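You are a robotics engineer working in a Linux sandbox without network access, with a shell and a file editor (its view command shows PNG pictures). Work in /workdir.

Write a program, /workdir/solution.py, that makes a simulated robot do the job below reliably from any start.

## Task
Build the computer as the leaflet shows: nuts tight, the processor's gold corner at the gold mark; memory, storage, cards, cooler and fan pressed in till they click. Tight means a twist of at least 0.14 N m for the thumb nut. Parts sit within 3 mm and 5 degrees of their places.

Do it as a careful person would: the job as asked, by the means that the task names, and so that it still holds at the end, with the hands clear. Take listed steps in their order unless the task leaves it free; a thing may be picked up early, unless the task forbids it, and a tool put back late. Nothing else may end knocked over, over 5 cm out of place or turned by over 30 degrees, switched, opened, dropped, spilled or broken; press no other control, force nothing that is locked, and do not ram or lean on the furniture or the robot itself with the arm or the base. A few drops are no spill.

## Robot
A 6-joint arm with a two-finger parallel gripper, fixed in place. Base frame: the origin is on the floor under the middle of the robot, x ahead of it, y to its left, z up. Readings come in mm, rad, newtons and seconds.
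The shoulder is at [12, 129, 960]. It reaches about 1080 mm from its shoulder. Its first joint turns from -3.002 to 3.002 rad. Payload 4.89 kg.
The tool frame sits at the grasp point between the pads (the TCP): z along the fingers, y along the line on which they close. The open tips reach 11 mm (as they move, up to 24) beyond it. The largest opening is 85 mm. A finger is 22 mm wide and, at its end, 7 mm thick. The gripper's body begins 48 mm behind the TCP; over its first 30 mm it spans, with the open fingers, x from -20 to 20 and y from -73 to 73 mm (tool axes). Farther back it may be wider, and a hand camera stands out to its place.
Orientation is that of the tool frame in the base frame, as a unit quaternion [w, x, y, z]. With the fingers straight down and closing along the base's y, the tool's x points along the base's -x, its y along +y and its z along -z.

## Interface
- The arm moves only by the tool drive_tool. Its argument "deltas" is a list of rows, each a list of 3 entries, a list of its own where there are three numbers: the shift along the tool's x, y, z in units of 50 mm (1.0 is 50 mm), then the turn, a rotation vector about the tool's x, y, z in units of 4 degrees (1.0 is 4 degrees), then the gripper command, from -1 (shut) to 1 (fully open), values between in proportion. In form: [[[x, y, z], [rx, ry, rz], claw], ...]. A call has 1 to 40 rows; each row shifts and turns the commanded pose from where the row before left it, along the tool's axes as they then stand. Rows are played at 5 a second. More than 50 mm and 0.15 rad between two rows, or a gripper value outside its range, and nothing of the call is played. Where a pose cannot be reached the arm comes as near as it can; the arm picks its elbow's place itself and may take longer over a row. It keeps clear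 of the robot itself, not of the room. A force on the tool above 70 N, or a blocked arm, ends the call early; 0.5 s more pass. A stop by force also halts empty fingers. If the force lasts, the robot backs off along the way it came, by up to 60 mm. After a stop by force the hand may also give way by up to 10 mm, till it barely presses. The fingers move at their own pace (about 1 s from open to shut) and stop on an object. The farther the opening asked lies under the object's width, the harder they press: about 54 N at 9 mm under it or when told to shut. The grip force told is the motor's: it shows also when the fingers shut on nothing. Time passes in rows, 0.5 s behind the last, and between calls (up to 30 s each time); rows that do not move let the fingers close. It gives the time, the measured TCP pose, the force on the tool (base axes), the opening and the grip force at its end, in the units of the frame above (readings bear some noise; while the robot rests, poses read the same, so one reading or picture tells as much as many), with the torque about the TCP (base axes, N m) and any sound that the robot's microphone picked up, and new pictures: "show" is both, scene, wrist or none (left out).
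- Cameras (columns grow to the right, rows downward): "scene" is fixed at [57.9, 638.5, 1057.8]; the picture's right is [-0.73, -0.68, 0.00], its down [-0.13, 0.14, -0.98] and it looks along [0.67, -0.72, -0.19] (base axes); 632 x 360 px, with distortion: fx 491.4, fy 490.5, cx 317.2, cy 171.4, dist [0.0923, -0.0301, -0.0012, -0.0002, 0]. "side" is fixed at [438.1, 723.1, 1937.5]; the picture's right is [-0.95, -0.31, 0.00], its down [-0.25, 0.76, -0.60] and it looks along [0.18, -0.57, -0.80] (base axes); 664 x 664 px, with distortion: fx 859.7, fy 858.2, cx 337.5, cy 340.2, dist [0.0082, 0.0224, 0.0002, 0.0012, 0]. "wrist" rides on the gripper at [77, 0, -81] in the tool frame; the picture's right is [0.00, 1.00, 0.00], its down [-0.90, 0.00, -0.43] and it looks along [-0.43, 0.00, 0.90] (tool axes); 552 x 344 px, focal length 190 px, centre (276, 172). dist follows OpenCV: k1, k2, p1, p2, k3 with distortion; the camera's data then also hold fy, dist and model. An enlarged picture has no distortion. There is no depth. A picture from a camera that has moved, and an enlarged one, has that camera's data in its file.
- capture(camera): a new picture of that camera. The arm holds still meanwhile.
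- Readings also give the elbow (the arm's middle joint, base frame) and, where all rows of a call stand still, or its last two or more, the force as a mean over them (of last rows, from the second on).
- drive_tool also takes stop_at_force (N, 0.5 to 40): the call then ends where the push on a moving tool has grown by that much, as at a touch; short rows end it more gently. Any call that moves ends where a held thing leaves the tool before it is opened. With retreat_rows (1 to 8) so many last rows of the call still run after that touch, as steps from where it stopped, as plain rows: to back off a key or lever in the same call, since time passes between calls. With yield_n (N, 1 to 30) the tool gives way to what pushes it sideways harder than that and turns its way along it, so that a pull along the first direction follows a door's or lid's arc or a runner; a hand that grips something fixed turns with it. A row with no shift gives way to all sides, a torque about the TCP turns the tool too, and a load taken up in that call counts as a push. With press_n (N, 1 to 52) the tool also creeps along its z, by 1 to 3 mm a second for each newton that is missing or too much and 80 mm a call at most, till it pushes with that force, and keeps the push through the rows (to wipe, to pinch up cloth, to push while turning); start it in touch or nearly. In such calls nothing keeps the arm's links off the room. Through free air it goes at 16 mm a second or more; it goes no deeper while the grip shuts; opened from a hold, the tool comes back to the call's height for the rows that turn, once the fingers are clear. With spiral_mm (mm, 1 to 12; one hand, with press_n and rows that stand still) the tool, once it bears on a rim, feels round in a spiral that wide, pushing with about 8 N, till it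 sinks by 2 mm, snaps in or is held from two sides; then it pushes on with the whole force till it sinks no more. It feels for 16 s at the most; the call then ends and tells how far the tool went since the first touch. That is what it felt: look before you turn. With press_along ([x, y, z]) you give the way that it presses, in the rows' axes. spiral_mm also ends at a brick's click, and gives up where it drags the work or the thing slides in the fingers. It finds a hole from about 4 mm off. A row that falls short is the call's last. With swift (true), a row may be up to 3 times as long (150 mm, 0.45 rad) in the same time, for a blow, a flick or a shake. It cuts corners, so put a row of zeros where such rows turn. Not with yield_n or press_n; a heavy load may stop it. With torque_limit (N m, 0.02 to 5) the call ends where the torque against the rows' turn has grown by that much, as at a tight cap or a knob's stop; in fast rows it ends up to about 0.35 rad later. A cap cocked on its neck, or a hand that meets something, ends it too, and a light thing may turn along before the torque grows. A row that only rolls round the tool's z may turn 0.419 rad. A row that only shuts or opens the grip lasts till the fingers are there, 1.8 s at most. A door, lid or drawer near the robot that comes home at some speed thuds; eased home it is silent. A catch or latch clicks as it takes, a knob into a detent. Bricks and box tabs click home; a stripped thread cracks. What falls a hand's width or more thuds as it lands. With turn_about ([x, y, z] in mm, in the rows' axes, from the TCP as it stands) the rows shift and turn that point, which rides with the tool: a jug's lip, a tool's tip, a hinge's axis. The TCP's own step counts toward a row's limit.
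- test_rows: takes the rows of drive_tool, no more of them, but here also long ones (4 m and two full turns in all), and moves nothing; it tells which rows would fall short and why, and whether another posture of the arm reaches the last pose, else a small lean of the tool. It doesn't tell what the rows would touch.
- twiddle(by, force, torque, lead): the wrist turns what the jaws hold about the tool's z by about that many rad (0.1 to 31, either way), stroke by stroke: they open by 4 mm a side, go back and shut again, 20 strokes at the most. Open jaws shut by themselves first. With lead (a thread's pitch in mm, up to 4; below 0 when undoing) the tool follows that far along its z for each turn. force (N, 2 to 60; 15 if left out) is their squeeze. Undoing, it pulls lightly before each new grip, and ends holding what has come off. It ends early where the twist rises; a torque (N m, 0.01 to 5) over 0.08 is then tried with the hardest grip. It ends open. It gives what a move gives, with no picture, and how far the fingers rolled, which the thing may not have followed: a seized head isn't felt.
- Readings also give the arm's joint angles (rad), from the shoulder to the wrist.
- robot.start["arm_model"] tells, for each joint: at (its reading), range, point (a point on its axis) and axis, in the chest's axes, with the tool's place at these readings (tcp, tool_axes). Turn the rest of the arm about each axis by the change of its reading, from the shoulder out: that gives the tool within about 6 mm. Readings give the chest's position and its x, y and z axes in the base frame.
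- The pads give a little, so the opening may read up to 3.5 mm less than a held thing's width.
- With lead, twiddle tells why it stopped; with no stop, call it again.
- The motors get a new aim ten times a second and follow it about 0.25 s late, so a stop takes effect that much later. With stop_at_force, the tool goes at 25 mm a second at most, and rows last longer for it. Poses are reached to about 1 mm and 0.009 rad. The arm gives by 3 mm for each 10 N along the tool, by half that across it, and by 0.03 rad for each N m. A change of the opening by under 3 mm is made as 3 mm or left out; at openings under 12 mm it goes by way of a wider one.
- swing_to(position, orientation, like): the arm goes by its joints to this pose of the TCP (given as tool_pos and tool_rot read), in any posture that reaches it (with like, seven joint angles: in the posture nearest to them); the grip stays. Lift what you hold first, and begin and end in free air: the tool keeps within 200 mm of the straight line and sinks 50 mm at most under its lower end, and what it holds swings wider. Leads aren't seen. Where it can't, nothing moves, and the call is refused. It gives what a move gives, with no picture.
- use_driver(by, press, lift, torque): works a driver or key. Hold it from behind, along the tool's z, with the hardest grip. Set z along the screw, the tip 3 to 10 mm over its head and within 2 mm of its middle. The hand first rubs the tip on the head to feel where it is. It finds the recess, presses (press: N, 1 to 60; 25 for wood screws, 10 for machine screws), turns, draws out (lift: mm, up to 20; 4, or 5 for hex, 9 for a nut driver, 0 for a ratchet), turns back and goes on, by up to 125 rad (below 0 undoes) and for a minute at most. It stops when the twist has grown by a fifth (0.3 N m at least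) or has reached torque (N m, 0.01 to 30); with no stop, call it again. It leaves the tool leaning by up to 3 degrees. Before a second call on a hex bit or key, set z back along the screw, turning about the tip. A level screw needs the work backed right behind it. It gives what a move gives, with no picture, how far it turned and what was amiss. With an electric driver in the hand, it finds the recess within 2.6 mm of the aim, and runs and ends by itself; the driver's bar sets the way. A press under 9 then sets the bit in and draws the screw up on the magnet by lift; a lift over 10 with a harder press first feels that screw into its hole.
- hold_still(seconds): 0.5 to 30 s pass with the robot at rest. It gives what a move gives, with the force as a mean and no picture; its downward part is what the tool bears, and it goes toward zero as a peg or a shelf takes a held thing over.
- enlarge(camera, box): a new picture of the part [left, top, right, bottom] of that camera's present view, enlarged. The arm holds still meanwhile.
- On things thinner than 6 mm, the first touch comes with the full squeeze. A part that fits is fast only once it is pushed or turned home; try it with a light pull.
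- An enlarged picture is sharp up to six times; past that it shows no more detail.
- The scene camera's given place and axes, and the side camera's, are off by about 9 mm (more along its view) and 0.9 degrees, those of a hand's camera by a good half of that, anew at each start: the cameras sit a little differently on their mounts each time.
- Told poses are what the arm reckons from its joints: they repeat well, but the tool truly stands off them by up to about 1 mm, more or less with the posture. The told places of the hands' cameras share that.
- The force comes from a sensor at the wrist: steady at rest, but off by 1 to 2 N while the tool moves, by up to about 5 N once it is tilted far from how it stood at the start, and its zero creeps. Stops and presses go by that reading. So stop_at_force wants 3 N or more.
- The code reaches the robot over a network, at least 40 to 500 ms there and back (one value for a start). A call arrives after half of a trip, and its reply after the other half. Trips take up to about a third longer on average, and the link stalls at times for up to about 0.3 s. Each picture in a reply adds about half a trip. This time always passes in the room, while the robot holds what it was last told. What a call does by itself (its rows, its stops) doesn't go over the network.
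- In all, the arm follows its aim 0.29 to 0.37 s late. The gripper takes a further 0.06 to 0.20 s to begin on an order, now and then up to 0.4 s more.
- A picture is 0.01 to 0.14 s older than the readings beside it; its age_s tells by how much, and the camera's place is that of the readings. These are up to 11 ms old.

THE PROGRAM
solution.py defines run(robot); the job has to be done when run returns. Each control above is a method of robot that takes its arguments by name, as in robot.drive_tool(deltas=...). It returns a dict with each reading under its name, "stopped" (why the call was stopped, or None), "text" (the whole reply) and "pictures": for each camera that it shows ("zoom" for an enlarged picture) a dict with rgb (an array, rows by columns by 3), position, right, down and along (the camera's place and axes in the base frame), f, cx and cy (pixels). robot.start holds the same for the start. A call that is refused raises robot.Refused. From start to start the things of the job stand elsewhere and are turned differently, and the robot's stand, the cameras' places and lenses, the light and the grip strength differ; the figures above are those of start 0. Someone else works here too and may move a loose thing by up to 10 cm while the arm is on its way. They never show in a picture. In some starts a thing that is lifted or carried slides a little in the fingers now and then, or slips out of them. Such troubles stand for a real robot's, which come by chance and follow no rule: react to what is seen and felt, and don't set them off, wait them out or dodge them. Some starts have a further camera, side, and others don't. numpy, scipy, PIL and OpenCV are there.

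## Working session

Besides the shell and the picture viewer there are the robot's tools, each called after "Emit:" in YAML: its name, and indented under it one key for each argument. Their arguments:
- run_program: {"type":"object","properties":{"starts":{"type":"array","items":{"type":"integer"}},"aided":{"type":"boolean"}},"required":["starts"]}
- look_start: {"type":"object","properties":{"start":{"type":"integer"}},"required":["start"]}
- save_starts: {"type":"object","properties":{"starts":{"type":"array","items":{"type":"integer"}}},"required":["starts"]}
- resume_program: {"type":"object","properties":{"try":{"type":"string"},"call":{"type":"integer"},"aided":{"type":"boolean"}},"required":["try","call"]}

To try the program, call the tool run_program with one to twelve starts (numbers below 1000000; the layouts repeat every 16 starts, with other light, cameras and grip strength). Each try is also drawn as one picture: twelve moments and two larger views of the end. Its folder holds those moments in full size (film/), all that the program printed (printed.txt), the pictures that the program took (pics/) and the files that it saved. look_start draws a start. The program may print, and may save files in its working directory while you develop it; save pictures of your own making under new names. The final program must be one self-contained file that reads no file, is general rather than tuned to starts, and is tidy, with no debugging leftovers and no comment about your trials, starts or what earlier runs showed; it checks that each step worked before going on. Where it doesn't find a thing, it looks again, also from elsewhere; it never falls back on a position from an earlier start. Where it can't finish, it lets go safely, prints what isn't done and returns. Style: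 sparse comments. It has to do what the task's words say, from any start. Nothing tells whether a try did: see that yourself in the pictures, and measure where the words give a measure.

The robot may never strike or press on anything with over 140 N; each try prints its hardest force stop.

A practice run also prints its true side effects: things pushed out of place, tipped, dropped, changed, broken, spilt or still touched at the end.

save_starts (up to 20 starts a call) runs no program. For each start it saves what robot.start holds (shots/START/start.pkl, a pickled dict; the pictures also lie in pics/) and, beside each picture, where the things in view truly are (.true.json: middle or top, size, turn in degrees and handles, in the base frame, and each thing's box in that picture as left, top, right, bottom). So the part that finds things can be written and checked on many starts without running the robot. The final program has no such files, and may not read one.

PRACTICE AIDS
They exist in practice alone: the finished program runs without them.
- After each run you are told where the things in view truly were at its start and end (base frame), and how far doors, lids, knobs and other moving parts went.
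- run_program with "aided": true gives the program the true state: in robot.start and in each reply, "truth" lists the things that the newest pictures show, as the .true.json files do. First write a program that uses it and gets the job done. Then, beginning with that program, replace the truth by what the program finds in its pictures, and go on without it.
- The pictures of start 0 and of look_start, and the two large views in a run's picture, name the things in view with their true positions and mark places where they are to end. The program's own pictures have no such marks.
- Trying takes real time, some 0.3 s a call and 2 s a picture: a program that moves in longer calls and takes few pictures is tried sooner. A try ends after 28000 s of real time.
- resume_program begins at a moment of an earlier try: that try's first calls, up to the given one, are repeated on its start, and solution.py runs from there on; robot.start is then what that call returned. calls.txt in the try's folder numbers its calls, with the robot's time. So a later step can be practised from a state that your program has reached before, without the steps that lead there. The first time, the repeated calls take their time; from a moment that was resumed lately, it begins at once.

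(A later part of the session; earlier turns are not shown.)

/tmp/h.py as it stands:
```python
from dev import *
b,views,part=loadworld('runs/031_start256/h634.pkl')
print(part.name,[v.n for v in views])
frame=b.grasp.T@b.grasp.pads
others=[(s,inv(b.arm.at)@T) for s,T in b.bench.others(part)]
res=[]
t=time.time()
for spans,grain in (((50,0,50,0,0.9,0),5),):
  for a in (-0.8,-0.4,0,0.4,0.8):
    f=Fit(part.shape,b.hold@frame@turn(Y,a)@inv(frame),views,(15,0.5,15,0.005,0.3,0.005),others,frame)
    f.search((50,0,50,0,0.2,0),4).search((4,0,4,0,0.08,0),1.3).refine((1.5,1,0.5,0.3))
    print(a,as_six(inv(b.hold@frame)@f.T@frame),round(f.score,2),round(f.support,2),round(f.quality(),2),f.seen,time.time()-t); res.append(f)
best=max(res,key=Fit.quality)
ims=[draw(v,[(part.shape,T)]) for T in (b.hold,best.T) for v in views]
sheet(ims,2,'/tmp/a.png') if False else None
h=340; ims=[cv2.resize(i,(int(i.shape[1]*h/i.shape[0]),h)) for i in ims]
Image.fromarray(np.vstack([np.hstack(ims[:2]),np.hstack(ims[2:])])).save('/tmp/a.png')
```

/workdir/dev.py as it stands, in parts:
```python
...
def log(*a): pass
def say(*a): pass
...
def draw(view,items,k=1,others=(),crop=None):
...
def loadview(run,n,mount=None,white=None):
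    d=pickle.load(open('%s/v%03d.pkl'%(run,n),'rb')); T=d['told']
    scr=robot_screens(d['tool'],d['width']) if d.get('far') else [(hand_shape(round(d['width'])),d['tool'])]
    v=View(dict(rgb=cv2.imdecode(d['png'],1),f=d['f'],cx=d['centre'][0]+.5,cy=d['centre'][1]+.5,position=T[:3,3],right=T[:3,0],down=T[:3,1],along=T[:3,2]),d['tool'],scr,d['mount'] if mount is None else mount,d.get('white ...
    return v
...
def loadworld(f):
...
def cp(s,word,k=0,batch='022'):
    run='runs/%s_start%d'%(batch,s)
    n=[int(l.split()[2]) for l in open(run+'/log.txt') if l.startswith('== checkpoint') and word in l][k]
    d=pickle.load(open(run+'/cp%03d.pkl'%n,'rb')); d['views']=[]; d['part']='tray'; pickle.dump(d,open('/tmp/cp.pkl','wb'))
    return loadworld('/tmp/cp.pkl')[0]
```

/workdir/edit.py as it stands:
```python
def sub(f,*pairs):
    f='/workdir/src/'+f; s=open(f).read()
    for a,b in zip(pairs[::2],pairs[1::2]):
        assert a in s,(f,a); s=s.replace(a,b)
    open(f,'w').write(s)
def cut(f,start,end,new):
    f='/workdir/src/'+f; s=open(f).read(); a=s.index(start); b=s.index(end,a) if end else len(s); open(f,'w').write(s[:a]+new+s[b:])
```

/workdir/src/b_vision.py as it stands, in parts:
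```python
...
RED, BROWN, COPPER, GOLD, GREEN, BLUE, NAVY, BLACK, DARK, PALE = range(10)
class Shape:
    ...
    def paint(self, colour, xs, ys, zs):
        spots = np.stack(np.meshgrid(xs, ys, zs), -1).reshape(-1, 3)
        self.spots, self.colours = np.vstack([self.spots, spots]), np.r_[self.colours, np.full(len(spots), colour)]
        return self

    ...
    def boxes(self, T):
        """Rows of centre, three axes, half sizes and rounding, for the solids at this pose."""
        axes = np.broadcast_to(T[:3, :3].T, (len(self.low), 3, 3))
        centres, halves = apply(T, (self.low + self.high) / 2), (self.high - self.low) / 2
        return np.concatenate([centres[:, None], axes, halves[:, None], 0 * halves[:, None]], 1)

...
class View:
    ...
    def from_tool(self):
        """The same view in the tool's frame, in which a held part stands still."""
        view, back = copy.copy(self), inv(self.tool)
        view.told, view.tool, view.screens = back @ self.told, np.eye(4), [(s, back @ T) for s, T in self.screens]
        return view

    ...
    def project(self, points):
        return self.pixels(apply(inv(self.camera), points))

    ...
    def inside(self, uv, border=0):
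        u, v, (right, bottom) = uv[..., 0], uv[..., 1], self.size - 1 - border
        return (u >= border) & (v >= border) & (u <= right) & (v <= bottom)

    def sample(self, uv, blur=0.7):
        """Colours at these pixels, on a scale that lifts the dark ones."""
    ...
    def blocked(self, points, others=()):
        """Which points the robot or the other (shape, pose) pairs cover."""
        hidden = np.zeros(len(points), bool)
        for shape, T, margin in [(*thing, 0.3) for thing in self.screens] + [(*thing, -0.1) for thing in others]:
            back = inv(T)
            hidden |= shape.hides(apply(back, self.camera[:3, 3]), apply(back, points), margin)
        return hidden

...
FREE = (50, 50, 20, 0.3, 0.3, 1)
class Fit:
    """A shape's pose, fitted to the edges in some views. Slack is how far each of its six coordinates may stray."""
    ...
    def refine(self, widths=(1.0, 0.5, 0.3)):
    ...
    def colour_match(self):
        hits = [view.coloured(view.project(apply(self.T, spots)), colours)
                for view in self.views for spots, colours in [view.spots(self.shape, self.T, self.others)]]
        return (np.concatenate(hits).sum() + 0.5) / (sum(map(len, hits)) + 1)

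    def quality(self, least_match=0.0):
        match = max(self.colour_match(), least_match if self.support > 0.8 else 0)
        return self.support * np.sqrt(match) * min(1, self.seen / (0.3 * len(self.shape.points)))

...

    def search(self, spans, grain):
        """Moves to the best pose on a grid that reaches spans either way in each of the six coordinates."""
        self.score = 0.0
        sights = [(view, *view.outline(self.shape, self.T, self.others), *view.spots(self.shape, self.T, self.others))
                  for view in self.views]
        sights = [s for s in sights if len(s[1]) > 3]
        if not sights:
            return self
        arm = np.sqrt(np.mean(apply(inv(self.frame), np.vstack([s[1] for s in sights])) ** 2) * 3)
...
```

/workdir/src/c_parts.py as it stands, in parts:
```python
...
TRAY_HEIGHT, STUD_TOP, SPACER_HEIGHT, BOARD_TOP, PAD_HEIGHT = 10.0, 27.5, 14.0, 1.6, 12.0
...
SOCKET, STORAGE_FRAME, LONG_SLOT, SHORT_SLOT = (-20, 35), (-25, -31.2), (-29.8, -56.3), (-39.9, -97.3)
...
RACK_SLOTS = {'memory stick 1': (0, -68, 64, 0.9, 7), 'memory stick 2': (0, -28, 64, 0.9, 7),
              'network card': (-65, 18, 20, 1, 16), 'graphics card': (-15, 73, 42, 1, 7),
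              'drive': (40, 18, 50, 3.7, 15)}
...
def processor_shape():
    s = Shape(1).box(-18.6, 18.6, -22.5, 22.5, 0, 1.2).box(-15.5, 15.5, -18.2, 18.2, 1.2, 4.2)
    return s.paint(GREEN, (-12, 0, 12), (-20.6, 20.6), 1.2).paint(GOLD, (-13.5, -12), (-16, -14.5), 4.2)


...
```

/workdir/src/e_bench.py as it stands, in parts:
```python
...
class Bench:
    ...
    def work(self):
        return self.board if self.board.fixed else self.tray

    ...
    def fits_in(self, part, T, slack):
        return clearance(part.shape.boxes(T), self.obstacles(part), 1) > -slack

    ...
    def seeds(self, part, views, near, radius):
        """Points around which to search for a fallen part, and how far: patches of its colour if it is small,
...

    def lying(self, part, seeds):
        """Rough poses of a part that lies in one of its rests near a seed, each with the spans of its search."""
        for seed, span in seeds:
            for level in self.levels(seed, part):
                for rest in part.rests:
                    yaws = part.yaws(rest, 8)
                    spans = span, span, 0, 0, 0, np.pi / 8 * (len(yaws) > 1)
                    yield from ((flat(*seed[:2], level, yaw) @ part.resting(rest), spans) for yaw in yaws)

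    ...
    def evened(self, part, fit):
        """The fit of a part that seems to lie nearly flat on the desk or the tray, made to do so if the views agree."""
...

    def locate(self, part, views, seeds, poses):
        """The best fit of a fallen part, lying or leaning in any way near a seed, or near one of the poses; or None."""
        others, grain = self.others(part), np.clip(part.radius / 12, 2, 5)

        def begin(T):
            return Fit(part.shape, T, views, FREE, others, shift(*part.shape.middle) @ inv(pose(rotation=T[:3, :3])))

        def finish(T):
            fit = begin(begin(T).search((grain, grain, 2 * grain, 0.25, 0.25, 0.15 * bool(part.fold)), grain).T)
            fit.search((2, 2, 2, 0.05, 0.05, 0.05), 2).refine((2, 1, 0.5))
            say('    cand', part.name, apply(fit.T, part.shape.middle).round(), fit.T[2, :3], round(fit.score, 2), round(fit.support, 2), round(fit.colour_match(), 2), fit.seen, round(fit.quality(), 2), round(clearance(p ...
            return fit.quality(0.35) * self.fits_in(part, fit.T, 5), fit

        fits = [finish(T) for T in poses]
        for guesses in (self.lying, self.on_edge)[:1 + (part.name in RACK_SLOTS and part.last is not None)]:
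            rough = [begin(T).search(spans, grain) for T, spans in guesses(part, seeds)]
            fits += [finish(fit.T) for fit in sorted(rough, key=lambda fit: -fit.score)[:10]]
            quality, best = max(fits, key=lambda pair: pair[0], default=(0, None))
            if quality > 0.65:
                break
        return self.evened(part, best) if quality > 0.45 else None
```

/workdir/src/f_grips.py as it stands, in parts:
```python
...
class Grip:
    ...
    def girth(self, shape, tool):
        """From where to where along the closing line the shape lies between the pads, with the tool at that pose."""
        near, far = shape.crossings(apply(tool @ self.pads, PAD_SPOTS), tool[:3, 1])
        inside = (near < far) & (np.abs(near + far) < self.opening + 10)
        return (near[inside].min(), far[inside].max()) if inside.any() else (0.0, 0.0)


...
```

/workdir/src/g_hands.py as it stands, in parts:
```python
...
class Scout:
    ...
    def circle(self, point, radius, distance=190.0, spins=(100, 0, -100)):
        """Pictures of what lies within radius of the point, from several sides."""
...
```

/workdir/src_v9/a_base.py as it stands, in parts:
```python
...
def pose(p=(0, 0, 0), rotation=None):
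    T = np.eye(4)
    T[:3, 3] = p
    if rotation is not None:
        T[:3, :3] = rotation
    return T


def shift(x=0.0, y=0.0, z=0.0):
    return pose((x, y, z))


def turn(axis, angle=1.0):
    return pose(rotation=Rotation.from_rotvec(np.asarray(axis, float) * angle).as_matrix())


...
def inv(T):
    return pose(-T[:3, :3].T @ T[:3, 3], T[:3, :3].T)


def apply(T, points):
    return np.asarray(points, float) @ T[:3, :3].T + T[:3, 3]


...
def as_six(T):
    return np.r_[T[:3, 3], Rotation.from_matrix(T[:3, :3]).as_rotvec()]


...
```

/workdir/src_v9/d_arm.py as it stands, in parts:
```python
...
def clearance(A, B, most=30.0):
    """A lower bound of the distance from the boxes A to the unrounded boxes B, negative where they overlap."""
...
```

```bash
cd /workdir; sed -i 's/^res=\[\]/res=[]; views=[v.from_tool() for v in views]/' /tmp/h.py; python3 - < /tmp/h.py
```

```text
cooler [633, 634]
-0.8 [  7.29  -0.57 -16.78  -0.    -0.72  -0.  ] 0.74 0.45 0.42 562 0.4054112434387207
-0.4 [  9.2   -0.36 -13.22  -0.    -0.46   0.  ] 0.73 0.5 0.42 655 0.7478890419006348
0 [ -9.31   0.27 -20.47  -0.    -0.15   0.  ] 0.53 0.39 0.14 568 1.1162359714508057
0.4 [-25.38  -0.02  36.21  -0.     0.36  -0.  ] 0.41 0.22 0.13 889 1.5379951000213623
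0.8 [-7.63  0.14 32.73 -0.    0.62  0.  ] 0.56 0.36 0.24 919 1.9499328136444092
```

View /tmp/a.png

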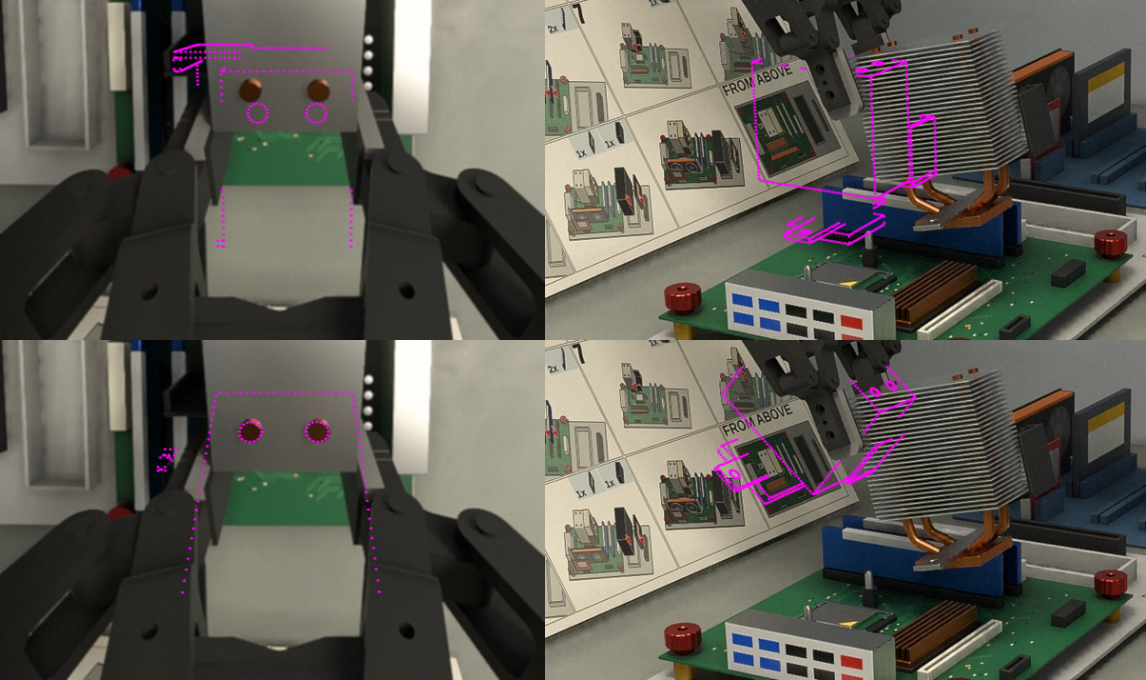

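```bash
cd /workdir; cat > /tmp/h.py <<'E'
from dev import *
def wide(f0,show=None):
    b,views,part=loadworld(f0)
    frame=b.grasp.T@b.grasp.pads
    others=[(s,inv(views[0].tool)@T) for s,T in b.bench.others(part)]
    res=[]; views=[v.from_tool() for v in views]
    t=time.time()
    base=Fit(part.shape,b.hold,views,(0.5,0.5,0.4,0.005,0.008,0.005),others,frame).refine()
    span=np.clip(part.radius,40,70); grain=np.clip(part.radius/15,2,4)
    rough=[]
    for a in (-0.8,-0.4,0,0.4,0.8):
      for x in (-1,0,1):
        for z in (-1,0,1):
          T=b.hold@frame@shift(x*span*2/3,0,z*span*2/3)@turn(Y,a)@inv(frame)
          fr=inv(T)@b.hold@frame
          f=Fit(part.shape,T,views,(15,0.5,15,0.005,0.3,0.005),others,fr)
          rough.append(f.search((span/3,0,span/3,0,0.2,0),grain))
    for f in sorted(rough,key=lambda f:-f.score)[:8]:
        f.search((4,0,4,0,0.08,0),1.3).refine((1.5,1,0.5,0.3)); res.append(f)
    res.sort(key=lambda f:-f.quality())
    print(f0,part.name,'base %.2f q %.2f'%(base.support,base.quality()),'t %.1f'%(time.time()-t))
    for f in res[:3]: print('   ',as_six(inv(b.hold@frame)@f.T@frame),round(f.score,2),round(f.support,2),round(f.quality(),2),f.seen,np.round(b.grasp.girth(part.shape,inv(f.T)),1))
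    return [draw(v,[(part.shape,res[0].T)]) for v in views]
import subprocess
rows=[]
for run in sorted(glob.glob('runs/031_start*')):
    n=None
    for l in open(run+'/log.txt'):
        if l.startswith('  view'): n=int(l.split()[1])
        if l.startswith('held'):
            w=l.split(); i=w.index('sup')
            if max(float(w[i+1]),float(w[i+2]))<0.58:
                ims=wide('%s/h%03d.pkl'%(run,n)); h=200
                r=np.hstack([cv2.resize(i,(int(i.shape[1]*h/i.shape[0]),h)) for i in ims]); rows.append(np.pad(r,((0,0),(0,700-r.shape[1]),(0,0))))
Image.fromarray(np.vstack(rows)).save('/tmp/a.png')
E
python3 - < /tmp/h.py
```

```text
runs/031_start256/h189.pkl nut 2 base 0.28 q 0.05 t 2.6
    [  5.18   0.   -38.72  -0.    -0.78  -0.  ] 0.95 0.72 0.7 109 [0. 0.]
    [ -6.79  -0.34 -41.27  -0.    -0.02   0.  ] 0.84 0.73 0.55 100 [0. 0.]
    [ -7.25  -0.17 -37.28  -0.     0.5    0.  ] 0.73 0.61 0.51 112 [0. 0.]
runs/031_start256/h634.pkl cooler base 0.33 q 0.17 t 4.4
    [72.04 -0.8   4.09  0.    0.24  0.  ] 0.83 0.73 0.6 809 [-21.1  19. ]
    [72.02 -0.81  4.09  0.    0.24  0.  ] 0.84 0.73 0.6 809 [-21.1  18.9]
    [  7.65  -0.47 -15.    -0.    -0.62   0.  ] 0.72 0.5 0.39 606 [-20.5  19.6]
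runs/031_start262/h239.pkl nut 1 base 0.35 q 0.07 t 2.6
    [-11.3    0.33 -38.72   0.    -0.38  -0.  ] 0.76 0.82 0.71 81 [0. 0.]
    [ -8.3   -0.59 -38.13  -0.     0.54   0.  ] 0.69 0.63 0.52 92 [0. 0.]
    [-12.92   0.35 -34.15   0.    -0.84  -0.  ] 0.67 0.61 0.52 102 [-2.4  3. ]
runs/031_start262/h776.pkl graphics card base 0.52 q 0.43 t 2.2
    [-4.65 -1.13  1.66  0.01  0.08  0.02] 0.72 0.7 0.67 579 [-10.5   8.3]
    [-1.36 -0.78  3.26  0.   -0.05  0.02] 0.65 0.55 0.46 621 [-9.1  7.6]
    [ 10.99  -0.06 -27.    -0.    -0.23  -0.  ] 0.7 0.42 0.28 373 [-8.3  8.1]
```

View /tmp/a.png

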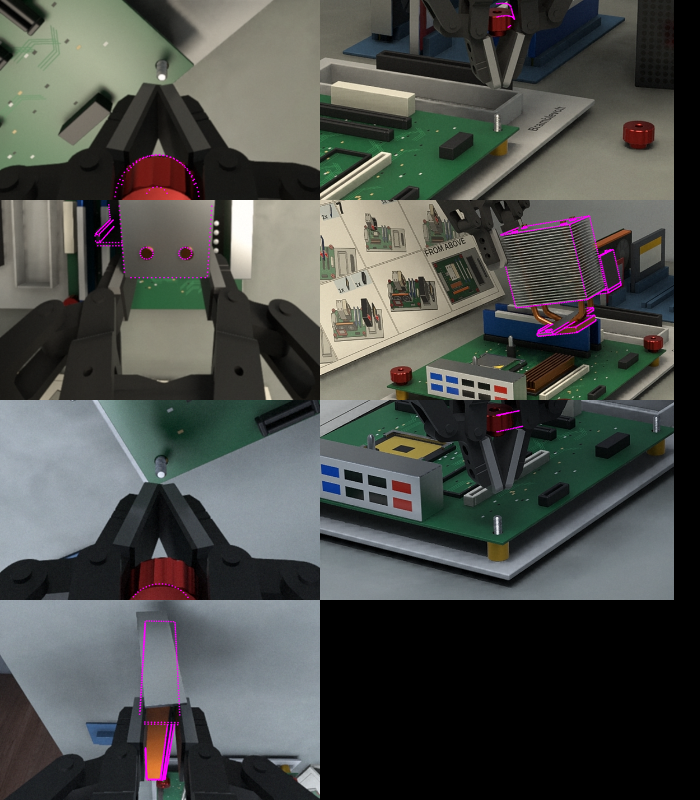

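```bash
cd /workdir; awk '/START cooler/{f=1} f{print; n++} n>130{exit}' runs/031_start256/log.txt | tail -70 | grep -v "^  #\|^route" | cut -c1-130; ls runs/031_start256/f*.pkl runs/031_start257/f*.pkl | tr '\n' ' '; awk '/START processor/{f=1} f{print; n++} n>90{exit}' runs/031_start257/log.txt | grep -v "^route" | sed -E 's/ e \[[^]]*\] \[[^]]*\]//; s/ M \[[^]]*\]//' | cut -c1-130
```

```text
    cand cooler [819. -75. 813.] [0.88 0.07 0.47] 0.57 0.27 0.43 2058 0.17 -24.5
    cand cooler [819. -74. 807.] [-0.02  1.   -0.09] 0.61 0.23 0.28 1618 0.12 -18.3
    cand cooler [ 821. -136.  819.] [0.89 0.07 0.45] 0.61 0.24 0.32 2039 0.14 -18.1
    cand cooler [798. -80. 813.] [-0.95  0.08  0.29] 0.53 0.26 0.33 1638 0.15 -16.2
    cand cooler [ 836. -103.  812.] [-0.15  0.06 -0.99] 0.56 0.27 0.33 1766 0.15 -36.5
    cand cooler [ 876. -108.  802.] [-0.08  0.99 -0.08] 0.59 0.21 0.27 1512 0.11 -41.7
    cand cooler [843. -71. 802.] [-0.16 -0.95  0.26] 0.62 0.29 0.31 1494 0.16 -21.3
    cand cooler [836. -33. 794.] [ 0.19  0.97 -0.18] 0.68 0.42 0.53 1699 0.3 -30.0
  view 654 f 400 
  view 655 f 400 
  view 657 f 400 
  view 658 f 400 
  view 660 f 400 
  view 661 f 400 
  view 663 f 400 
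  view 664 f 400 
follow mainboard [-0.26 -0.64 -0.   -0.    0.    0.  ] sup 0.73 0.73 5565
follow rack [ 0.15  0.3  -0.   -0.    0.   -0.  ] sup 0.87 0.87 1524
confirm pad [ 0.11  0.23 -0.   -0.    0.    0.  ] sup 0.95 q 0.91 657
confirm fan [ 0.41 -0.14  0.    0.   -0.   -0.  ] sup 0.62 q 0.55 787
   else fan [ 0.37 -0.11  0.51  0.02 -0.01 -0.  ] sup 0.58 q 0.50 788
   else fan [ 0.41 -0.14  0.    0.   -0.   -0.  ] sup 0.62 q 0.55 787
blades [0.65 0.12 0.26 0.45]
confirm power supply [-0.95  1.26  0.    0.    0.   -0.01] sup 0.72 q 0.72 1198
confirm network card [ 0.98  0.04  0.   -0.   -0.    0.02] sup 0.70 q 0.69 1228
confirm graphics card [-2.61 -0.03 -0.   -0.   -0.   -0.01] sup 0.72 q 0.65 1204
confirm drive [ 0.29 -0.31  0.   -0.    0.   -0.01] sup 0.90 q 0.74 678
    cand cooler [ 688. -144.  782.] 0.66 0.35 0.78 1922 0.31
    cand cooler [ 686. -142.  782.] 0.67 0.33 0.6 2361 0.0
    cand cooler [ 679. -154.  782.] 0.66 0.32 0.75 1819 0.28
    cand cooler [ 686. -140.  782.] 0.67 0.33 0.66 2339 0.0
    cand cooler [ 676. -151.  782.] 0.6 0.26 0.66 2421 0.0
    cand cooler [ 680. -132.  782.] 0.56 0.23 0.5 2850 0.0
    cand cooler [ 681. -144.  782.] 0.56 0.35 0.48 2432 0.0
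    cand cooler [ 683. -137.  782.] 0.59 0.27 0.57 2634 0.0
found cooler None
    cand cooler [858. -44. 826.] [ 0.1  -0.18  0.98] 0.43 0.3 0.25 1214 0.15 -7.5
    cand cooler [ 745. -129.  784.] [ 0.02 -0.98  0.18] 0.71 0.35 0.61 2082 0.27 -28.5
    cand cooler [ 742. -124.  807.] [-0.97 -0.21  0.13] 0.72 0.32 0.71 2059 0.27 -16.5
    cand cooler [1037. -129.  790.] [ 0.27  0.05 -0.96] 0.62 0.45 0.62 557 0.35 -28.3
    cand cooler [ 750. -130.  785.] [-0.04 -0.96  0.26] 0.7 0.39 0.7 2149 0.33 -29.3
    cand cooler [ 742. -102.  794.] [-0.99 -0.11 -0.05] 0.65 0.31 0.74 2208 0.27 -17.9
    cand cooler [827. -67. 822.] [ 1.   -0.02  0.04] 0.72 0.34 0.7 1406 0.28 -3.6
    cand cooler [ 741. -123.  806.] [-0.99 -0.03  0.12] 0.73 0.31 0.82 2156 0.28 -11.6
    cand cooler [ 744. -137.  813.] [-0.97 -0.05  0.24] 0.66 0.34 0.82 1581 0.3 -11.4
    cand cooler [728. -86. 802.] [-0.93 -0.35 -0.13] 0.59 0.27 0.58 1779 0.2 -7.4
    cand cooler [ 746. -134.  794.] [ 0.07 -0.99  0.13] 0.72 0.34 0.66 2463 0.28 -18.2
MISHAP cooler Failed('it was not found') 
== checkpoint 664 mishap cooler cpu 875
  view 667 f 326 
  view 669 f 325 
  view 671 f 325 
    cand cooler [848. -33. 827.] [-0.02  0.05  1.  ] 0.48 0.29 0.17 1482 0.12 -6.5
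    cand cooler [850. -25. 814.] [-0.94  0.24  0.23] 0.61 0.36 0.47 1597 0.25 -14.9
    cand cooler [842. -99. 803.] [ 0.06  0.05 -1.  ] 0.58 0.27 0.38 1654 0.16 -43.4
runs/031_start256/f052.pkl runs/031_start256/f202.pkl runs/031_start256/f208.pkl runs/031_start256/f225.pkl runs/031_start256/f231.pkl runs/031_start256/f352.pkl runs/031_start256/f358.pkl runs/031_start256/f652.pkl runs/031_start256/f671.pkl runs/031_start256/f690.pkl runs/031_start256/f709.pkl runs/031_start256/f728.pkl runs/031_start256/f845.pkl runs/031_start257/f054.pkl runs/031_start257/f380.pkl runs/031_start257/f386.pkl START processor
PLAN processor (([0, 0, 12], [0.0, 0.0, -1.0], 'y'), 0, 0.0, '') 0.6 True
  #365 866.8 n11 at [652.7 125.9 872. ] F [-0.1  0.5  0.2] w 40.7 g 0  
  view 366 f 951 
confirm processor [-0.13 -1.29 -0.96  0.    0.    0.  ] sup 1.00 q 0.97 463
  #367 871.0 n15 at [652.7 124.7 806. ] F [-0.2  0.5  0.1] w 40.7 g 0 {'stop_at_force': 5} 
  view 368 f 951 
confirm processor [ 0.52 -0.13  0.74  0.    0.   -0.  ] sup 0.97 q 0.95 387
  #369 873.4 n6 at [653.2 124.1 782.5] F [-0.3  0.6 -0.5] w 40.7 g 0 {'stop_at_force': 5} 
  #370 875.4 n7 at [653.3 124.4 776. ] F [0.3 0.5 0.9] w 40.7 g 0 {'stop_at_force': 3} stopped in row 6: touch
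touch_down True 0.8
  #371 877.0 n2 at [653.4 124.3 776.4] F [-0.   0.6  1.4] w 37.1 g 59  
  #372 878.5 n4 at [652.7 124.6 796. ] F [ 0.1  0.5 -0.5] w 37.1 g 59  
== checkpoint 372 taken processor cpu 78
  #373 881.6 n22 at [754.3  45.2 853.6] F [-0.4  0.8  0. ] w 0.0 g 38  stopped in row 12: the held thing left the tool; the comman
MISHAP processor Lost('it slipped from the fingers') 
== checkpoint 373 mishap processor cpu 78
  #374 883.0 n3 at [754.1  45.3 903.5] F [ 0.4  0.2 -0.4] w 0.0 g 38  
  #375 891.4 n32 at [760.7  21.2 944.4] F [ 0.1  0.2 -0.3] w 85.3 g 0  
  view 376 f 449 
  #377 896.2 n18 at [729.7  43.4 944.3] F [ 0.4  0.4 -0.4] w 85.3 g 0  
  view 378 f 448 
  #379 900.9 n18 at [757.1  70.  944.7] F [-0.4  0.1 -0.4] w 85.3 g 0  
  view 380 f 450 
    cand processor [853. -32. 769.] [0.06 0.1  0.99] 0.86 0.71 0.62 514 0.56 -4.3
    cand processor [854.   0. 768.] [0.09 0.18 0.98] 0.86 0.51 0.83 787 0.47 -6.2
    cand processor [856.   2. 766.] [0.25 0.3  0.92] 0.82 0.48 0.65 780 0.39 -12.7
    cand processor [845.   3. 765.] [ 0.36 -0.21  0.91] 0.77 0.42 0.17 389 0.17 -11.5
    cand processor [799.  -3. 768.] [0.27 0.28 0.92] 0.74 0.47 0.85 672 0.43 -10.8
    cand processor [738.  37. 767.] [0.01 0.01 1.  ] 0.76 0.39 0.24 1075 0.19 -12.0
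    cand processor [840.   4. 770.] [-0.17  0.17  0.97] 0.82 0.59 0.39 726 0.37 -7.4
    cand processor [848.  -5. 770.] [-0.05  0.08  1.  ] 0.83 0.36 0.42 1031 0.23 -6.8
    cand processor [847. -16. 767.] [-0.24  0.27  0.93] 0.73 0.42 0.25 680 0.21 -11.4
    cand processor [733. -22. 762.] [-0.25 -0.11  0.96] 0.5 0.45 0.03 621 0.08 -5.8
    cand processor [808.   0. 772.] [0.08 0.39 0.92] 0.74 0.52 0.69 1006 0.43 -6.5
  #381 938.4 n32 at [856.8 -57.7 919. ] F [ 0.   0.3 -0.4] w 85.3 g 0  
  view 382 f 951 
  #383 943.1 n18 at [827.8 -31.1 919.2] F [ 0.4  0.3 -0.2] w 85.3 g 0  
  view 384 f 951 
  #385 947.9 n18 at [857.8  -8.  919. ] F [-0.4  0.3 -0.2] w 85.3 g 0  
  view 386 f 951 
    cand processor [858. -34. 771.] [ 0.08 -0.02  1.  ] 0.9 0.51 0.45 1231 0.34 -2.0
    cand processor [854. -36. 769.] [-0.09  0.06  0.99] 0.9 0.56 0.57 955 0.42 -4.4
    cand processor [858. -34. 771.] [0.03 0.01 1.  ] 1.07 0.52 0.4 916 0.33 -1.0
    cand processor [858. -34. 771.] [-0.03 -0.01  1.  ] 0.72 0.52 0.4 916 0.33 -1.0
    cand processor [865. -35. 770.] [0.27 0.05 0.96] 0.68 0.39 0.07 855 0.11 -6.7
    cand processor [858. -35. 770.] [-0.05  0.06 -1.  ] 0.76 0.71 0.5 729 0.5 -2.9
    cand processor [845. -35. 768.] [-0.08  0.06  1.  ] 0.74 0.54 0.96 768 0.53 -4.2
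    cand processor [859. -35. 770.] [-0.03  0.03  1.  ] 0.74 0.4 0.66 874 0.32 -2.0
    cand processor [856. -35. 771.] [ 0.11 -0.01  0.99] 0.72 0.33 0.6 1165 0.26 -2.7
    cand processor [858. -35. 770.] [ 0.05 -0.06 -1.  ] 0.76 0.72 0.5 729 0.51 -2.9
    cand processor [853. -44. 768.] [-0.25 -0.05  0.97] 0.5 0.16 0.66 806 0.13 -6.8
    cand processor [860. -34. 770.] [-0.12  0.05  0.99] 0.88 0.47 0.58 1026 0.36 -4.1
follow mainboard [-0.81 -0.13  0.   -0.    0.    0.  ] sup 0.88 0.89 3917
follow rack [ 0.  0.  0. -0.  0.  0.] sup 0.00 0.00 0
confirm pad [-0.44  0.14  0.    0.    0.   -0.  ] sup 0.80 q 0.79 508
confirm processor [-0.85  0.24 -0.33  0.    0.    0.04] sup 0.69 q 0.68 457
   else processor [-0.31  0.24 -0.23  0.04  0.04  0.03] sup 0.72 q 0.71 475
   else processor [-0.82  0.24 -0.29  0.    0.    0.04] sup 0.70 q 0.68 479
confirm fan [-4.92  4.2   0.    0.   -0.   -0.07] sup 0.36 q 0.29 628
   else fan [-0.58  3.45  0.05 -0.04  0.04  0.01] sup 0.35 q 0.27 686
   else fan [-3.92  6.88  0.    0.   -0.   -0.15] sup 0.68 q 0.58 606
blades [0.73 0.13 0.31 0.45]
PLAN processor (([0, 0, 13], [-0.0, -0.3, -1.0], 'x'), 0, 0.0, '') 9.9 False
  #387 960.0 n7 at [834.8 -56.6 884.7] F [0.8 0.4 0. ] w 43.6 g 0  
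  view 388 f 951 
confirm processor [ 2.9  -0.44 -0.2   0.   -0.   -0.03] sup 0.63 q 0.36 111
   else processor [ 1.33  1.82  9.31 -0.1   0.01 -0.01] sup 0.60 q 0.39 462
   else processor [0.05 0.14 0.09 0.   0.   0.02] sup 0.48 q 0.41 163
  #389 961.8 n2 at [831.1 -64.7 924.1] F [0.4 0.1 0.3] w 43.6 g 0  
  #390 966.4 n16 at [818.7 -33.5 969.3] F [-0.3  0.2 -0.3] w 85.3 g 0  
  view 391 f 325 
follow mainboard [-0.83 -0.26 -0.   -0.    0.    0.  ] sup 0.87 0.87 2322
follow rack [-2.   -0.33 -0.    0.   -0.   -0.  ] sup 0.75 1.00 33
confirm processor [-0.07  1.74 -0.46 -0.    0.   -0.01] sup 0.65 q 0.56 181
   else processor [ 0.14  1.73 -1.29 -0.03  0.01 -0.01] sup 0.67 q 0.47 182
   else processor [-0.1   1.79 -0.41 -0.    0.   -0.01] sup 0.65 q 0.54 177
PLAN processor (([0, 0, 13], [-0.0, -0.3, -1.0], 'x'), 0, 0.0, '') 9.9 False
  #392 972.8 n17 at [834.2 -54.6 884.2] F [ 0.6 -0.1  0.1] w 43.2 g 0  
  view 393 f 951 
```

```bash
cd /workdir; python3 - <<'E'
from dev import *
ims=[loadview('runs/031_start256',n).rgb for n in (657,658,660,661)]+[loadview('runs/031_start257',n).rgb for n in (376,378,380,382)]
ims=[cv2.resize(i,(480,300)) for i in ims]
Image.fromarray(np.vstack([np.hstack(ims[i:i+2]) for i in (0,2,4,6)])).save('/tmp/a.png')
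E
```

```text
(no output)
```

View /tmp/a.png

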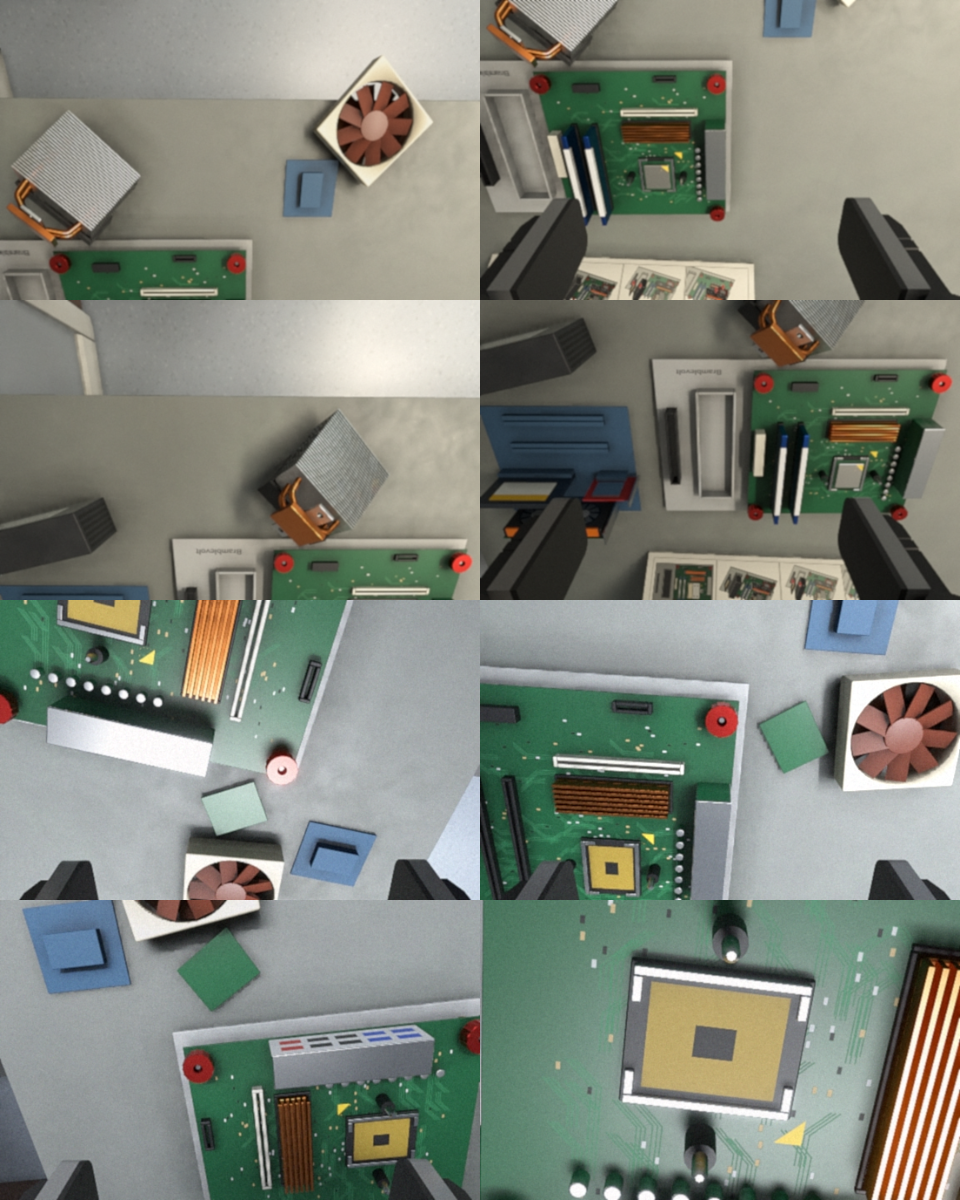

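```bash
cd /workdir; cp -r src src_v10; cat edit.py; python3 - <<'E'
from edit import *
sub('c_parts.py',"""    return s.paint(GREEN, (-12, 0, 12), (-20.6, 20.6), 1.2).paint(GOLD, (-13.5, -12), (-16, -14.5), 4.2)""",
"""    s.paint(GREEN, (-12, 0, 12), (-20.6, 20.6), 1.2).paint(GREEN, (-14, 0, 14), (-18, 0, 18), 0)
    return s.paint(GOLD, (-13.5, -12), (-16, -14.5), 4.2)""")
sub('b_vision.py',"""    def search(self, spans, grain):""","""    def support_behind(self, shape, T):
        \"\"\"The support among those edges that the shape would hide at T.\"\"\"
        hidden = [hits[view.blocked(apply(self.T, points), [(shape, T)])]
                  for (view, points, *_), hits in zip(self.marks, self.hits)]
        return sum(hits.sum() for hits in hidden) / (sum(map(len, hidden)) + 15)

    def search(self, spans, grain):""")
sub('e_bench.py',"""    def lying(self, part, seeds):""","""    def clutter(self, part, views):
        \"\"\"Seeds where the open desk shows the most edges that nothing known accounts for.\"\"\"
        xs, ys, fine = np.arange(-600, 521, 40), np.arange(-235, 300, 40), np.arange(-18, 19, 4)
        tiles = apply(self.tray.T, [(x, y, -TRAY_HEIGHT) for x in xs for y in ys])
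        points = (tiles[:, None] + [(x, y, 0) @ self.tray.T[:3, :3].T for x in fine for y in fine]).reshape(-1, 3)
        edges, sights = np.zeros((2, len(points)))
        for view in views:
            uv = view.project(points)
            free = np.flatnonzero(view.inside(uv, 4))
            for aside in (3 * X, -3 * X, 3 * Y, -3 * Y):
                free = free[~view.blocked(points[free] + aside, self.others(part))]
            edges[free] += np.linalg.norm(view.sample(uv[free]) - view.sample(uv[free], 3), axis=1) > 9
            sights[free] += 1
        share = (edges / np.maximum(sights, 1)).reshape(len(xs), len(ys), -1).mean(2)
        share = cv2.GaussianBlur(share, (3, 3), part.radius / 80).ravel()
        return [(tiles[k], 20) for k in np.argsort(-share)[:14] if share[k] > 0.02]

    def lying(self, part, seeds):""")
cut('e_bench.py',"    def locate(self, part, views, seeds, poses):",None,'''    def locate(self, part, views, seeds, poses):
        """The best fit of a fallen part, lying or leaning in any way near a seed, or near one of the poses; or None."""
        others, obstacles, grain = self.others(part), self.obstacles(part), np.clip(part.radius / 12, 2, 5)
        ground = Fit(self.work.shape, self.work.T, views, (1, 1, 0.7, 0.002, 0.002, 0.004), self.others(part, self.work))
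        ground.refine()

        def begin(T):
            return Fit(part.shape, T, views, FREE, others, shift(*part.shape.middle) @ inv(pose(rotation=T[:3, :3])))

        def promise(fit):
            overlap = -clearance(part.shape.boxes(fit.T), obstacles, 0)
            return fit.score - max(0, overlap - 3) / 80 - max(0, ground.support_behind(part.shape, fit.T) - 0.3) / 2

        def finish(T):
            fit = begin(begin(T).search((grain, grain, 2 * grain, 0.25, 0.25, 0.15 * bool(part.fold)), grain).T)
            fit.search((2, 2, 2, 0.05, 0.05, 0.05), 2).refine((2, 1, 0.5))
            opaque = np.interp(ground.support_behind(part.shape, fit.T), (0.5, 0.8), (1, 0.5))
            say('    cand', part.name, apply(fit.T, part.shape.middle).round(), fit.T[2, :3], round(fit.score, 2), round(fit.support, 2), round(fit.colour_match(), 2), fit.seen, round(fit.quality(), 2), round(clearance(part.shape.boxes(fit.T), self.obstacles(part), 1), 1), 'behind %.2f' % ground.support_behind(part.shape, fit.T))  # dev
            return fit.quality(0.35) * opaque * self.fits_in(part, fit.T, 5), fit

        fits = [finish(T) for T in poses]
        for guesses in (self.lying, self.on_edge)[:1 + (part.name in RACK_SLOTS and part.last is not None)]:
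            rough = [begin(T).search(spans, grain) for T, spans in guesses(part, seeds)]
            fits += [finish(fit.T) for fit in sorted(rough, key=promise, reverse=True)[:10]]
            quality, best = max(fits, key=lambda pair: pair[0], default=(0, None))
            if quality > 0.65:
                break
        return self.evened(part, best) if quality > 0.45 else None
''')
E
cat > /tmp/l.py <<'E'
import dev
from dev import *
dev.say=print
b,views,part=loadworld('runs/031_start257/f380.pkl'); bench=b.bench
middle=np.r_[apply(part.last,part.shape.middle)[:2],bench.desk+15]
t=time.time(); f=bench.locate(part,views,bench.seeds(part,views,middle,90),[bench.board.T@shift(*SOCKET,4.6)]); print(f and apply(f.T,part.shape.middle),time.time()-t)
print([s.round() for s,_ in bench.clutter(part,views)])
b,views,part=loadworld('runs/031_start256/f652.pkl'); bench=b.bench
views=[loadview('runs/031_start256',n) for n in (654,655,657,658,660,661,663,664)]
t=time.time(); seeds=bench.clutter(part,views); print([s.round() for s,_ in seeds],time.time()-t)
f=bench.locate(part,views,seeds,[]); print(f and apply(f.T,part.shape.middle),time.time()-t)
E
python3 - < /tmp/l.py
```

```text
def sub(f,*pairs):
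    f='/workdir/src/'+f; s=open(f).read()
    for a,b in zip(pairs[::2],pairs[1::2]):
        assert a in s,(f,a); s=s.replace(a,b)
    open(f,'w').write(s)
def cut(f,start,end,new):
    f='/workdir/src/'+f; s=open(f).read(); a=s.index(start); b=s.index(end,a) if end else len(s); open(f,'w').write(s[:a]+new+s[b:])
    cand processor [853. -32. 769.] [0.06 0.1  0.99] 0.86 0.71 0.62 514 0.56 -4.3 behind 0.91
    cand processor [746. 101. 744.] [ 0.01 -0.05 -1.  ] 0.89 0.9 0.66 783 0.73 0.6 behind 0.00
    cand processor [746. 101. 744.] [-0.01  0.05 -1.  ] 0.9 0.9 0.66 783 0.73 0.6 behind 0.00
    cand processor [769.  36. 766.] [-0.05  0.08 -1.  ] 0.83 0.58 0.64 489 0.46 -4.4 behind 0.58
    cand processor [746. 101. 744.] [-0.01  0.05 -1.  ] 0.9 0.9 0.66 783 0.74 0.6 behind 0.00
    cand processor [769.  36. 766.] [ 0.05 -0.08 -1.  ] 0.83 0.58 0.64 489 0.46 -4.4 behind 0.58
    cand processor [746. 101. 744.] [ 0.01 -0.05 -1.  ] 0.89 0.9 0.66 783 0.74 0.6 behind 0.00
    cand processor [755.  37. 767.] [-0.14  0.01 -0.99] 0.77 0.53 0.63 481 0.42 -4.0 behind 0.53
    cand processor [755.  37. 767.] [ 0.14 -0.01 -0.99] 0.77 0.53 0.63 481 0.42 -4.0 behind 0.53
    cand processor [735.  -3. 761.] [-0.05  0.17 -0.98] 0.74 0.45 0.64 322 0.36 -3.3 behind 0.00
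    cand processor [735.  -3. 761.] [ 0.05 -0.17 -0.98] 0.74 0.45 0.64 322 0.36 -3.3 behind 0.00
evened processor [ 0.02 -0.05  0.  ] -1.8 0.74 0.64
[745.37 100.63 741.99] 57.15146064758301
[array([747., 105., 739.]), array([707., 145., 739.]), array([747.,  65., 740.]), array([587., -15., 740.]), array([787., 105., 739.]), array([707., 105., 739.]), array([587., 105., 740.]), array([587.,  25., 740.]), array([587., -55., 740.]), array([587.,  65., 740.]), array([627., -55., 740.]), array([787., 225., 739.]), array([667., 145., 739.])]
[array([862., 545., 739.]), array([863., 505., 739.]), array([822., 545., 739.]), array([782., 544., 739.]), array([863., 465., 739.]), array([823., 505., 739.]), array([903., 505., 739.]), array([903., 465., 739.]), array([902., 545., 739.]), array([742., 544., 739.]), array([783., 504., 739.]), array([823., 465., 739.]), array([863., 425., 739.]), array([702., 544., 739.])] 5.098845958709717
    cand cooler [800. 540. 792.] [-0.14  0.   -0.99] 0.61 0.29 0.5 549 0.2 -3.0 behind 0.00
    cand cooler [932. 499. 789.] [ 0.98 -0.02  0.2 ] 0.71 0.51 0.75 241 0.24 -16.8 behind 0.00
    cand cooler [906. 487. 796.] [-0.31 -0.    0.95] 0.76 0.43 0.88 501 0.4 -31.8 behind 0.00
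    cand cooler [751. 514. 788.] [ 0.22 -0.22 -0.95] 0.29 0.19 0.05 825 0.04 -7.8 behind 0.00
    cand cooler [755. 521. 805.] [0.93 0.36 0.07] 0.43 0.25 0.25 651 0.12 1 behind 0.00
    cand cooler [772. 532. 791.] [ 0.45 -0.89 -0.03] 0.55 0.29 0.5 793 0.2 -17.4 behind 0.00
    cand cooler [867. 513. 787.] [0.84 0.13 0.52] 0.66 0.31 0.55 715 0.23 -36.2 behind 0.00
    cand cooler [825. 459. 814.] [0.91 0.35 0.22] 0.68 0.28 0.59 791 0.22 -10.1 behind 0.00
    cand cooler [805. 523. 793.] [-0.27 -0.06 -0.96] 0.58 0.35 0.27 631 0.18 -19.1 behind 0.00
    cand cooler [896. 523. 829.] [-0.33 -0.03  0.94] 0.57 0.32 0.5 352 0.18 -20.7 behind 0.00
None 56.807532787323
```

```bash
cd /workdir; python3 - <<'E'
from dev import *
b,views,part=loadworld('runs/031_start256/f652.pkl'); bench=b.bench
ims=[]
for n in (654,655,663,664):
    v=loadview('runs/031_start256',n); im=v.rgb.copy()
    for x in range(-600,541,60):
        for y in range(-240,301,60):
            u=v.project(apply(bench.tray.T,[(x,y,-10)]))[0]
            if v.inside(u): cv2.putText(im,'%d,%d'%(x,y),tuple(u.astype(int)),0,0.3,(255,0,0)); cv2.circle(im,tuple(u.astype(int)),2,(255,0,0),-1)
    ims.append(im)
Image.fromarray(np.vstack([np.hstack(ims[i:i+2]) for i in (0,2)])).save('/tmp/a.png')
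E
```

```text
(no output)
```

View /tmp/a.png

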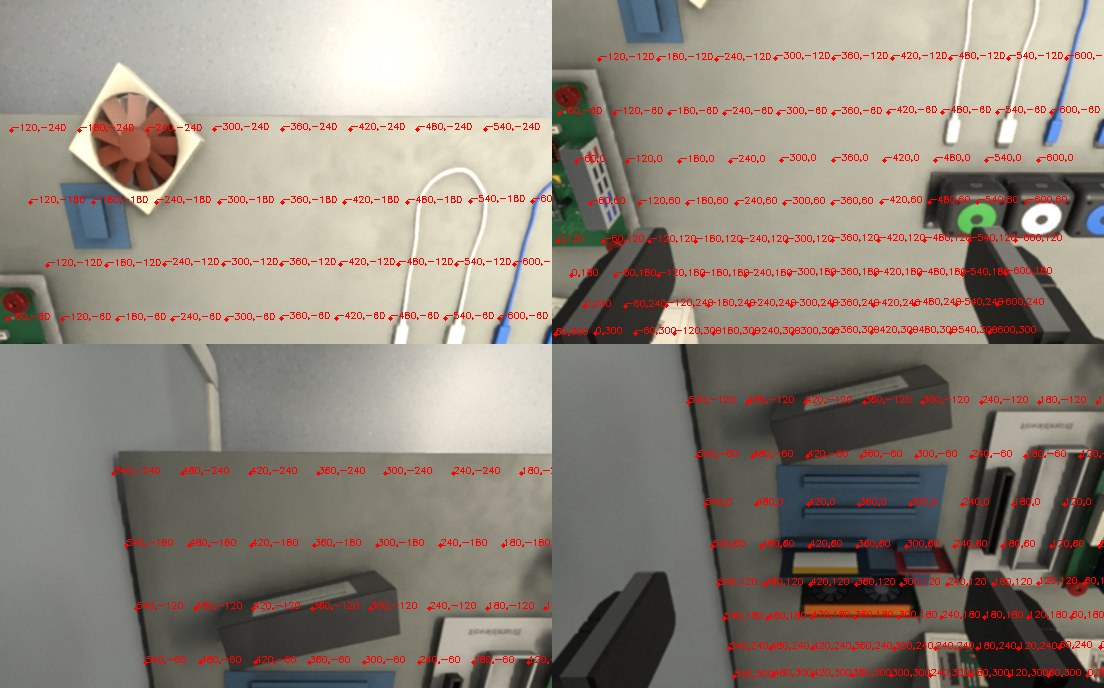

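```bash
cd /workdir; python3 - <<'E'
from edit import *
sub('e_bench.py',"np.arange(-600, 521, 40), np.arange(-235, 300, 40)","np.arange(-420, 501, 40), np.arange(-235, 300, 40)")
E
cat > /tmp/l.py <<'E'
import dev
from dev import *
dev.say=print
b,views,part=loadworld('runs/031_start256/f652.pkl'); bench=b.bench
views=[loadview('runs/031_start256',n) for n in (654,655,657,658,660,661,663,664)]
t=time.time(); seeds=bench.clutter(part,views); print([s.round() for s,_ in seeds],time.time()-t)
import cProfile,pstats
pr=cProfile.Profile(); pr.enable()
f=bench.locate(part,views,seeds,[]); print(f and apply(f.T,part.shape.middle),time.time()-t)
pr.disable(); pstats.Stats(pr).sort_stats('cumtime').print_stats(14)
E
python3 - < /tmp/l.py | cut -c1-170
```

```text
[array([ 667., -156.,  739.]), array([ 667., -116.,  739.]), array([ 707., -156.,  740.]), array([ 627., -157.,  739.]), array([ 627., -117.,  739.]), array([ 707., -116.
    cand cooler [ 637. -116.  781.] [-0.93  0.13 -0.33] 0.77 0.42 0.76 1362 0.36 -9.6 behind 0.00
    cand cooler [ 630. -134.  768.] [-0.08  1.    0.  ] 0.67 0.38 0.83 1854 0.34 -18.5 behind 0.00
    cand cooler [ 632. -138.  768.] [ 0.08  0.99 -0.06] 0.74 0.36 0.98 1992 0.36 -17.3 behind 0.00
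    cand cooler [ 630. -103.  789.] [-1.    0.01  0.07] 0.74 0.4 0.82 1829 0.36 -0.4 behind 0.00
    cand cooler [ 630. -126.  777.] [-0.14  0.99 -0.06] 0.7 0.39 0.82 1684 0.35 -12.1 behind 0.00
    cand cooler [649. -97. 793.] [0.09 0.95 0.31] 0.59 0.34 0.43 2426 0.22 1 behind 0.39
    cand cooler [ 644. -117.  780.] [-0.91  0.21 -0.36] 0.64 0.36 0.6 1575 0.27 -12.8 behind 0.08
    cand cooler [ 653. -148.  773.] [-0.03  0.06 -1.  ] 0.58 0.32 0.47 1827 0.22 -14.5 behind 0.00
    cand cooler [ 654. -130.  786.] [-0.4   0.02 -0.92] 0.63 0.35 0.7 2287 0.29 -2.8 behind 0.57
    cand cooler [ 642. -118.  810.] [-0.26 -0.1   0.96] 0.62 0.37 0.5 1655 0.26 1 behind 0.26
None 106.72040605545044
         10853557 function calls (10851049 primitive calls) in 102.081 seconds

   Ordered by: cumulative time
   List reduced from 299 to 14 due to restriction <14>

   ncalls  tottime  percall  cumtime  percall filename:lineno(function)
        1    0.018    0.018  102.081  102.081 /workdir/src/e_bench.py:278(locate)
      836    8.567    0.010   80.858    0.097 /workdir/src/b_vision.py:331(search)
    19732    1.033    0.000   68.236    0.003 /workdir/src/b_vision.py:200(blocked)
   344800    2.836    0.000   65.967    0.000 /workdir/src/b_vision.py:109(hides)
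   344800   17.019    0.000   61.466    0.000 /workdir/src/b_vision.py:103(crossings)
     6952    0.670    0.000   47.845    0.007 /workdir/src/b_vision.py:208(outline)
  1100952   46.168    0.000   46.168    0.000 {method 'reduce' of 'numpy.ufunc' objects}
   346509    0.182    0.000   22.222    0.000 {method 'max' of 'numpy.ndarray' objects}
   346460    0.162    0.000   22.197    0.000 {method 'min' of 'numpy.ndarray' objects}
38137/35689    0.050    0.000   17.178    0.000 {built-in method builtins.sorted}
      836    0.051    0.000   17.166    0.021 /workdir/src/b_vision.py:325(support_behind)
      816    0.008    0.000   17.132    0.021 /workdir/src/e_bench.py:287(promise)
```

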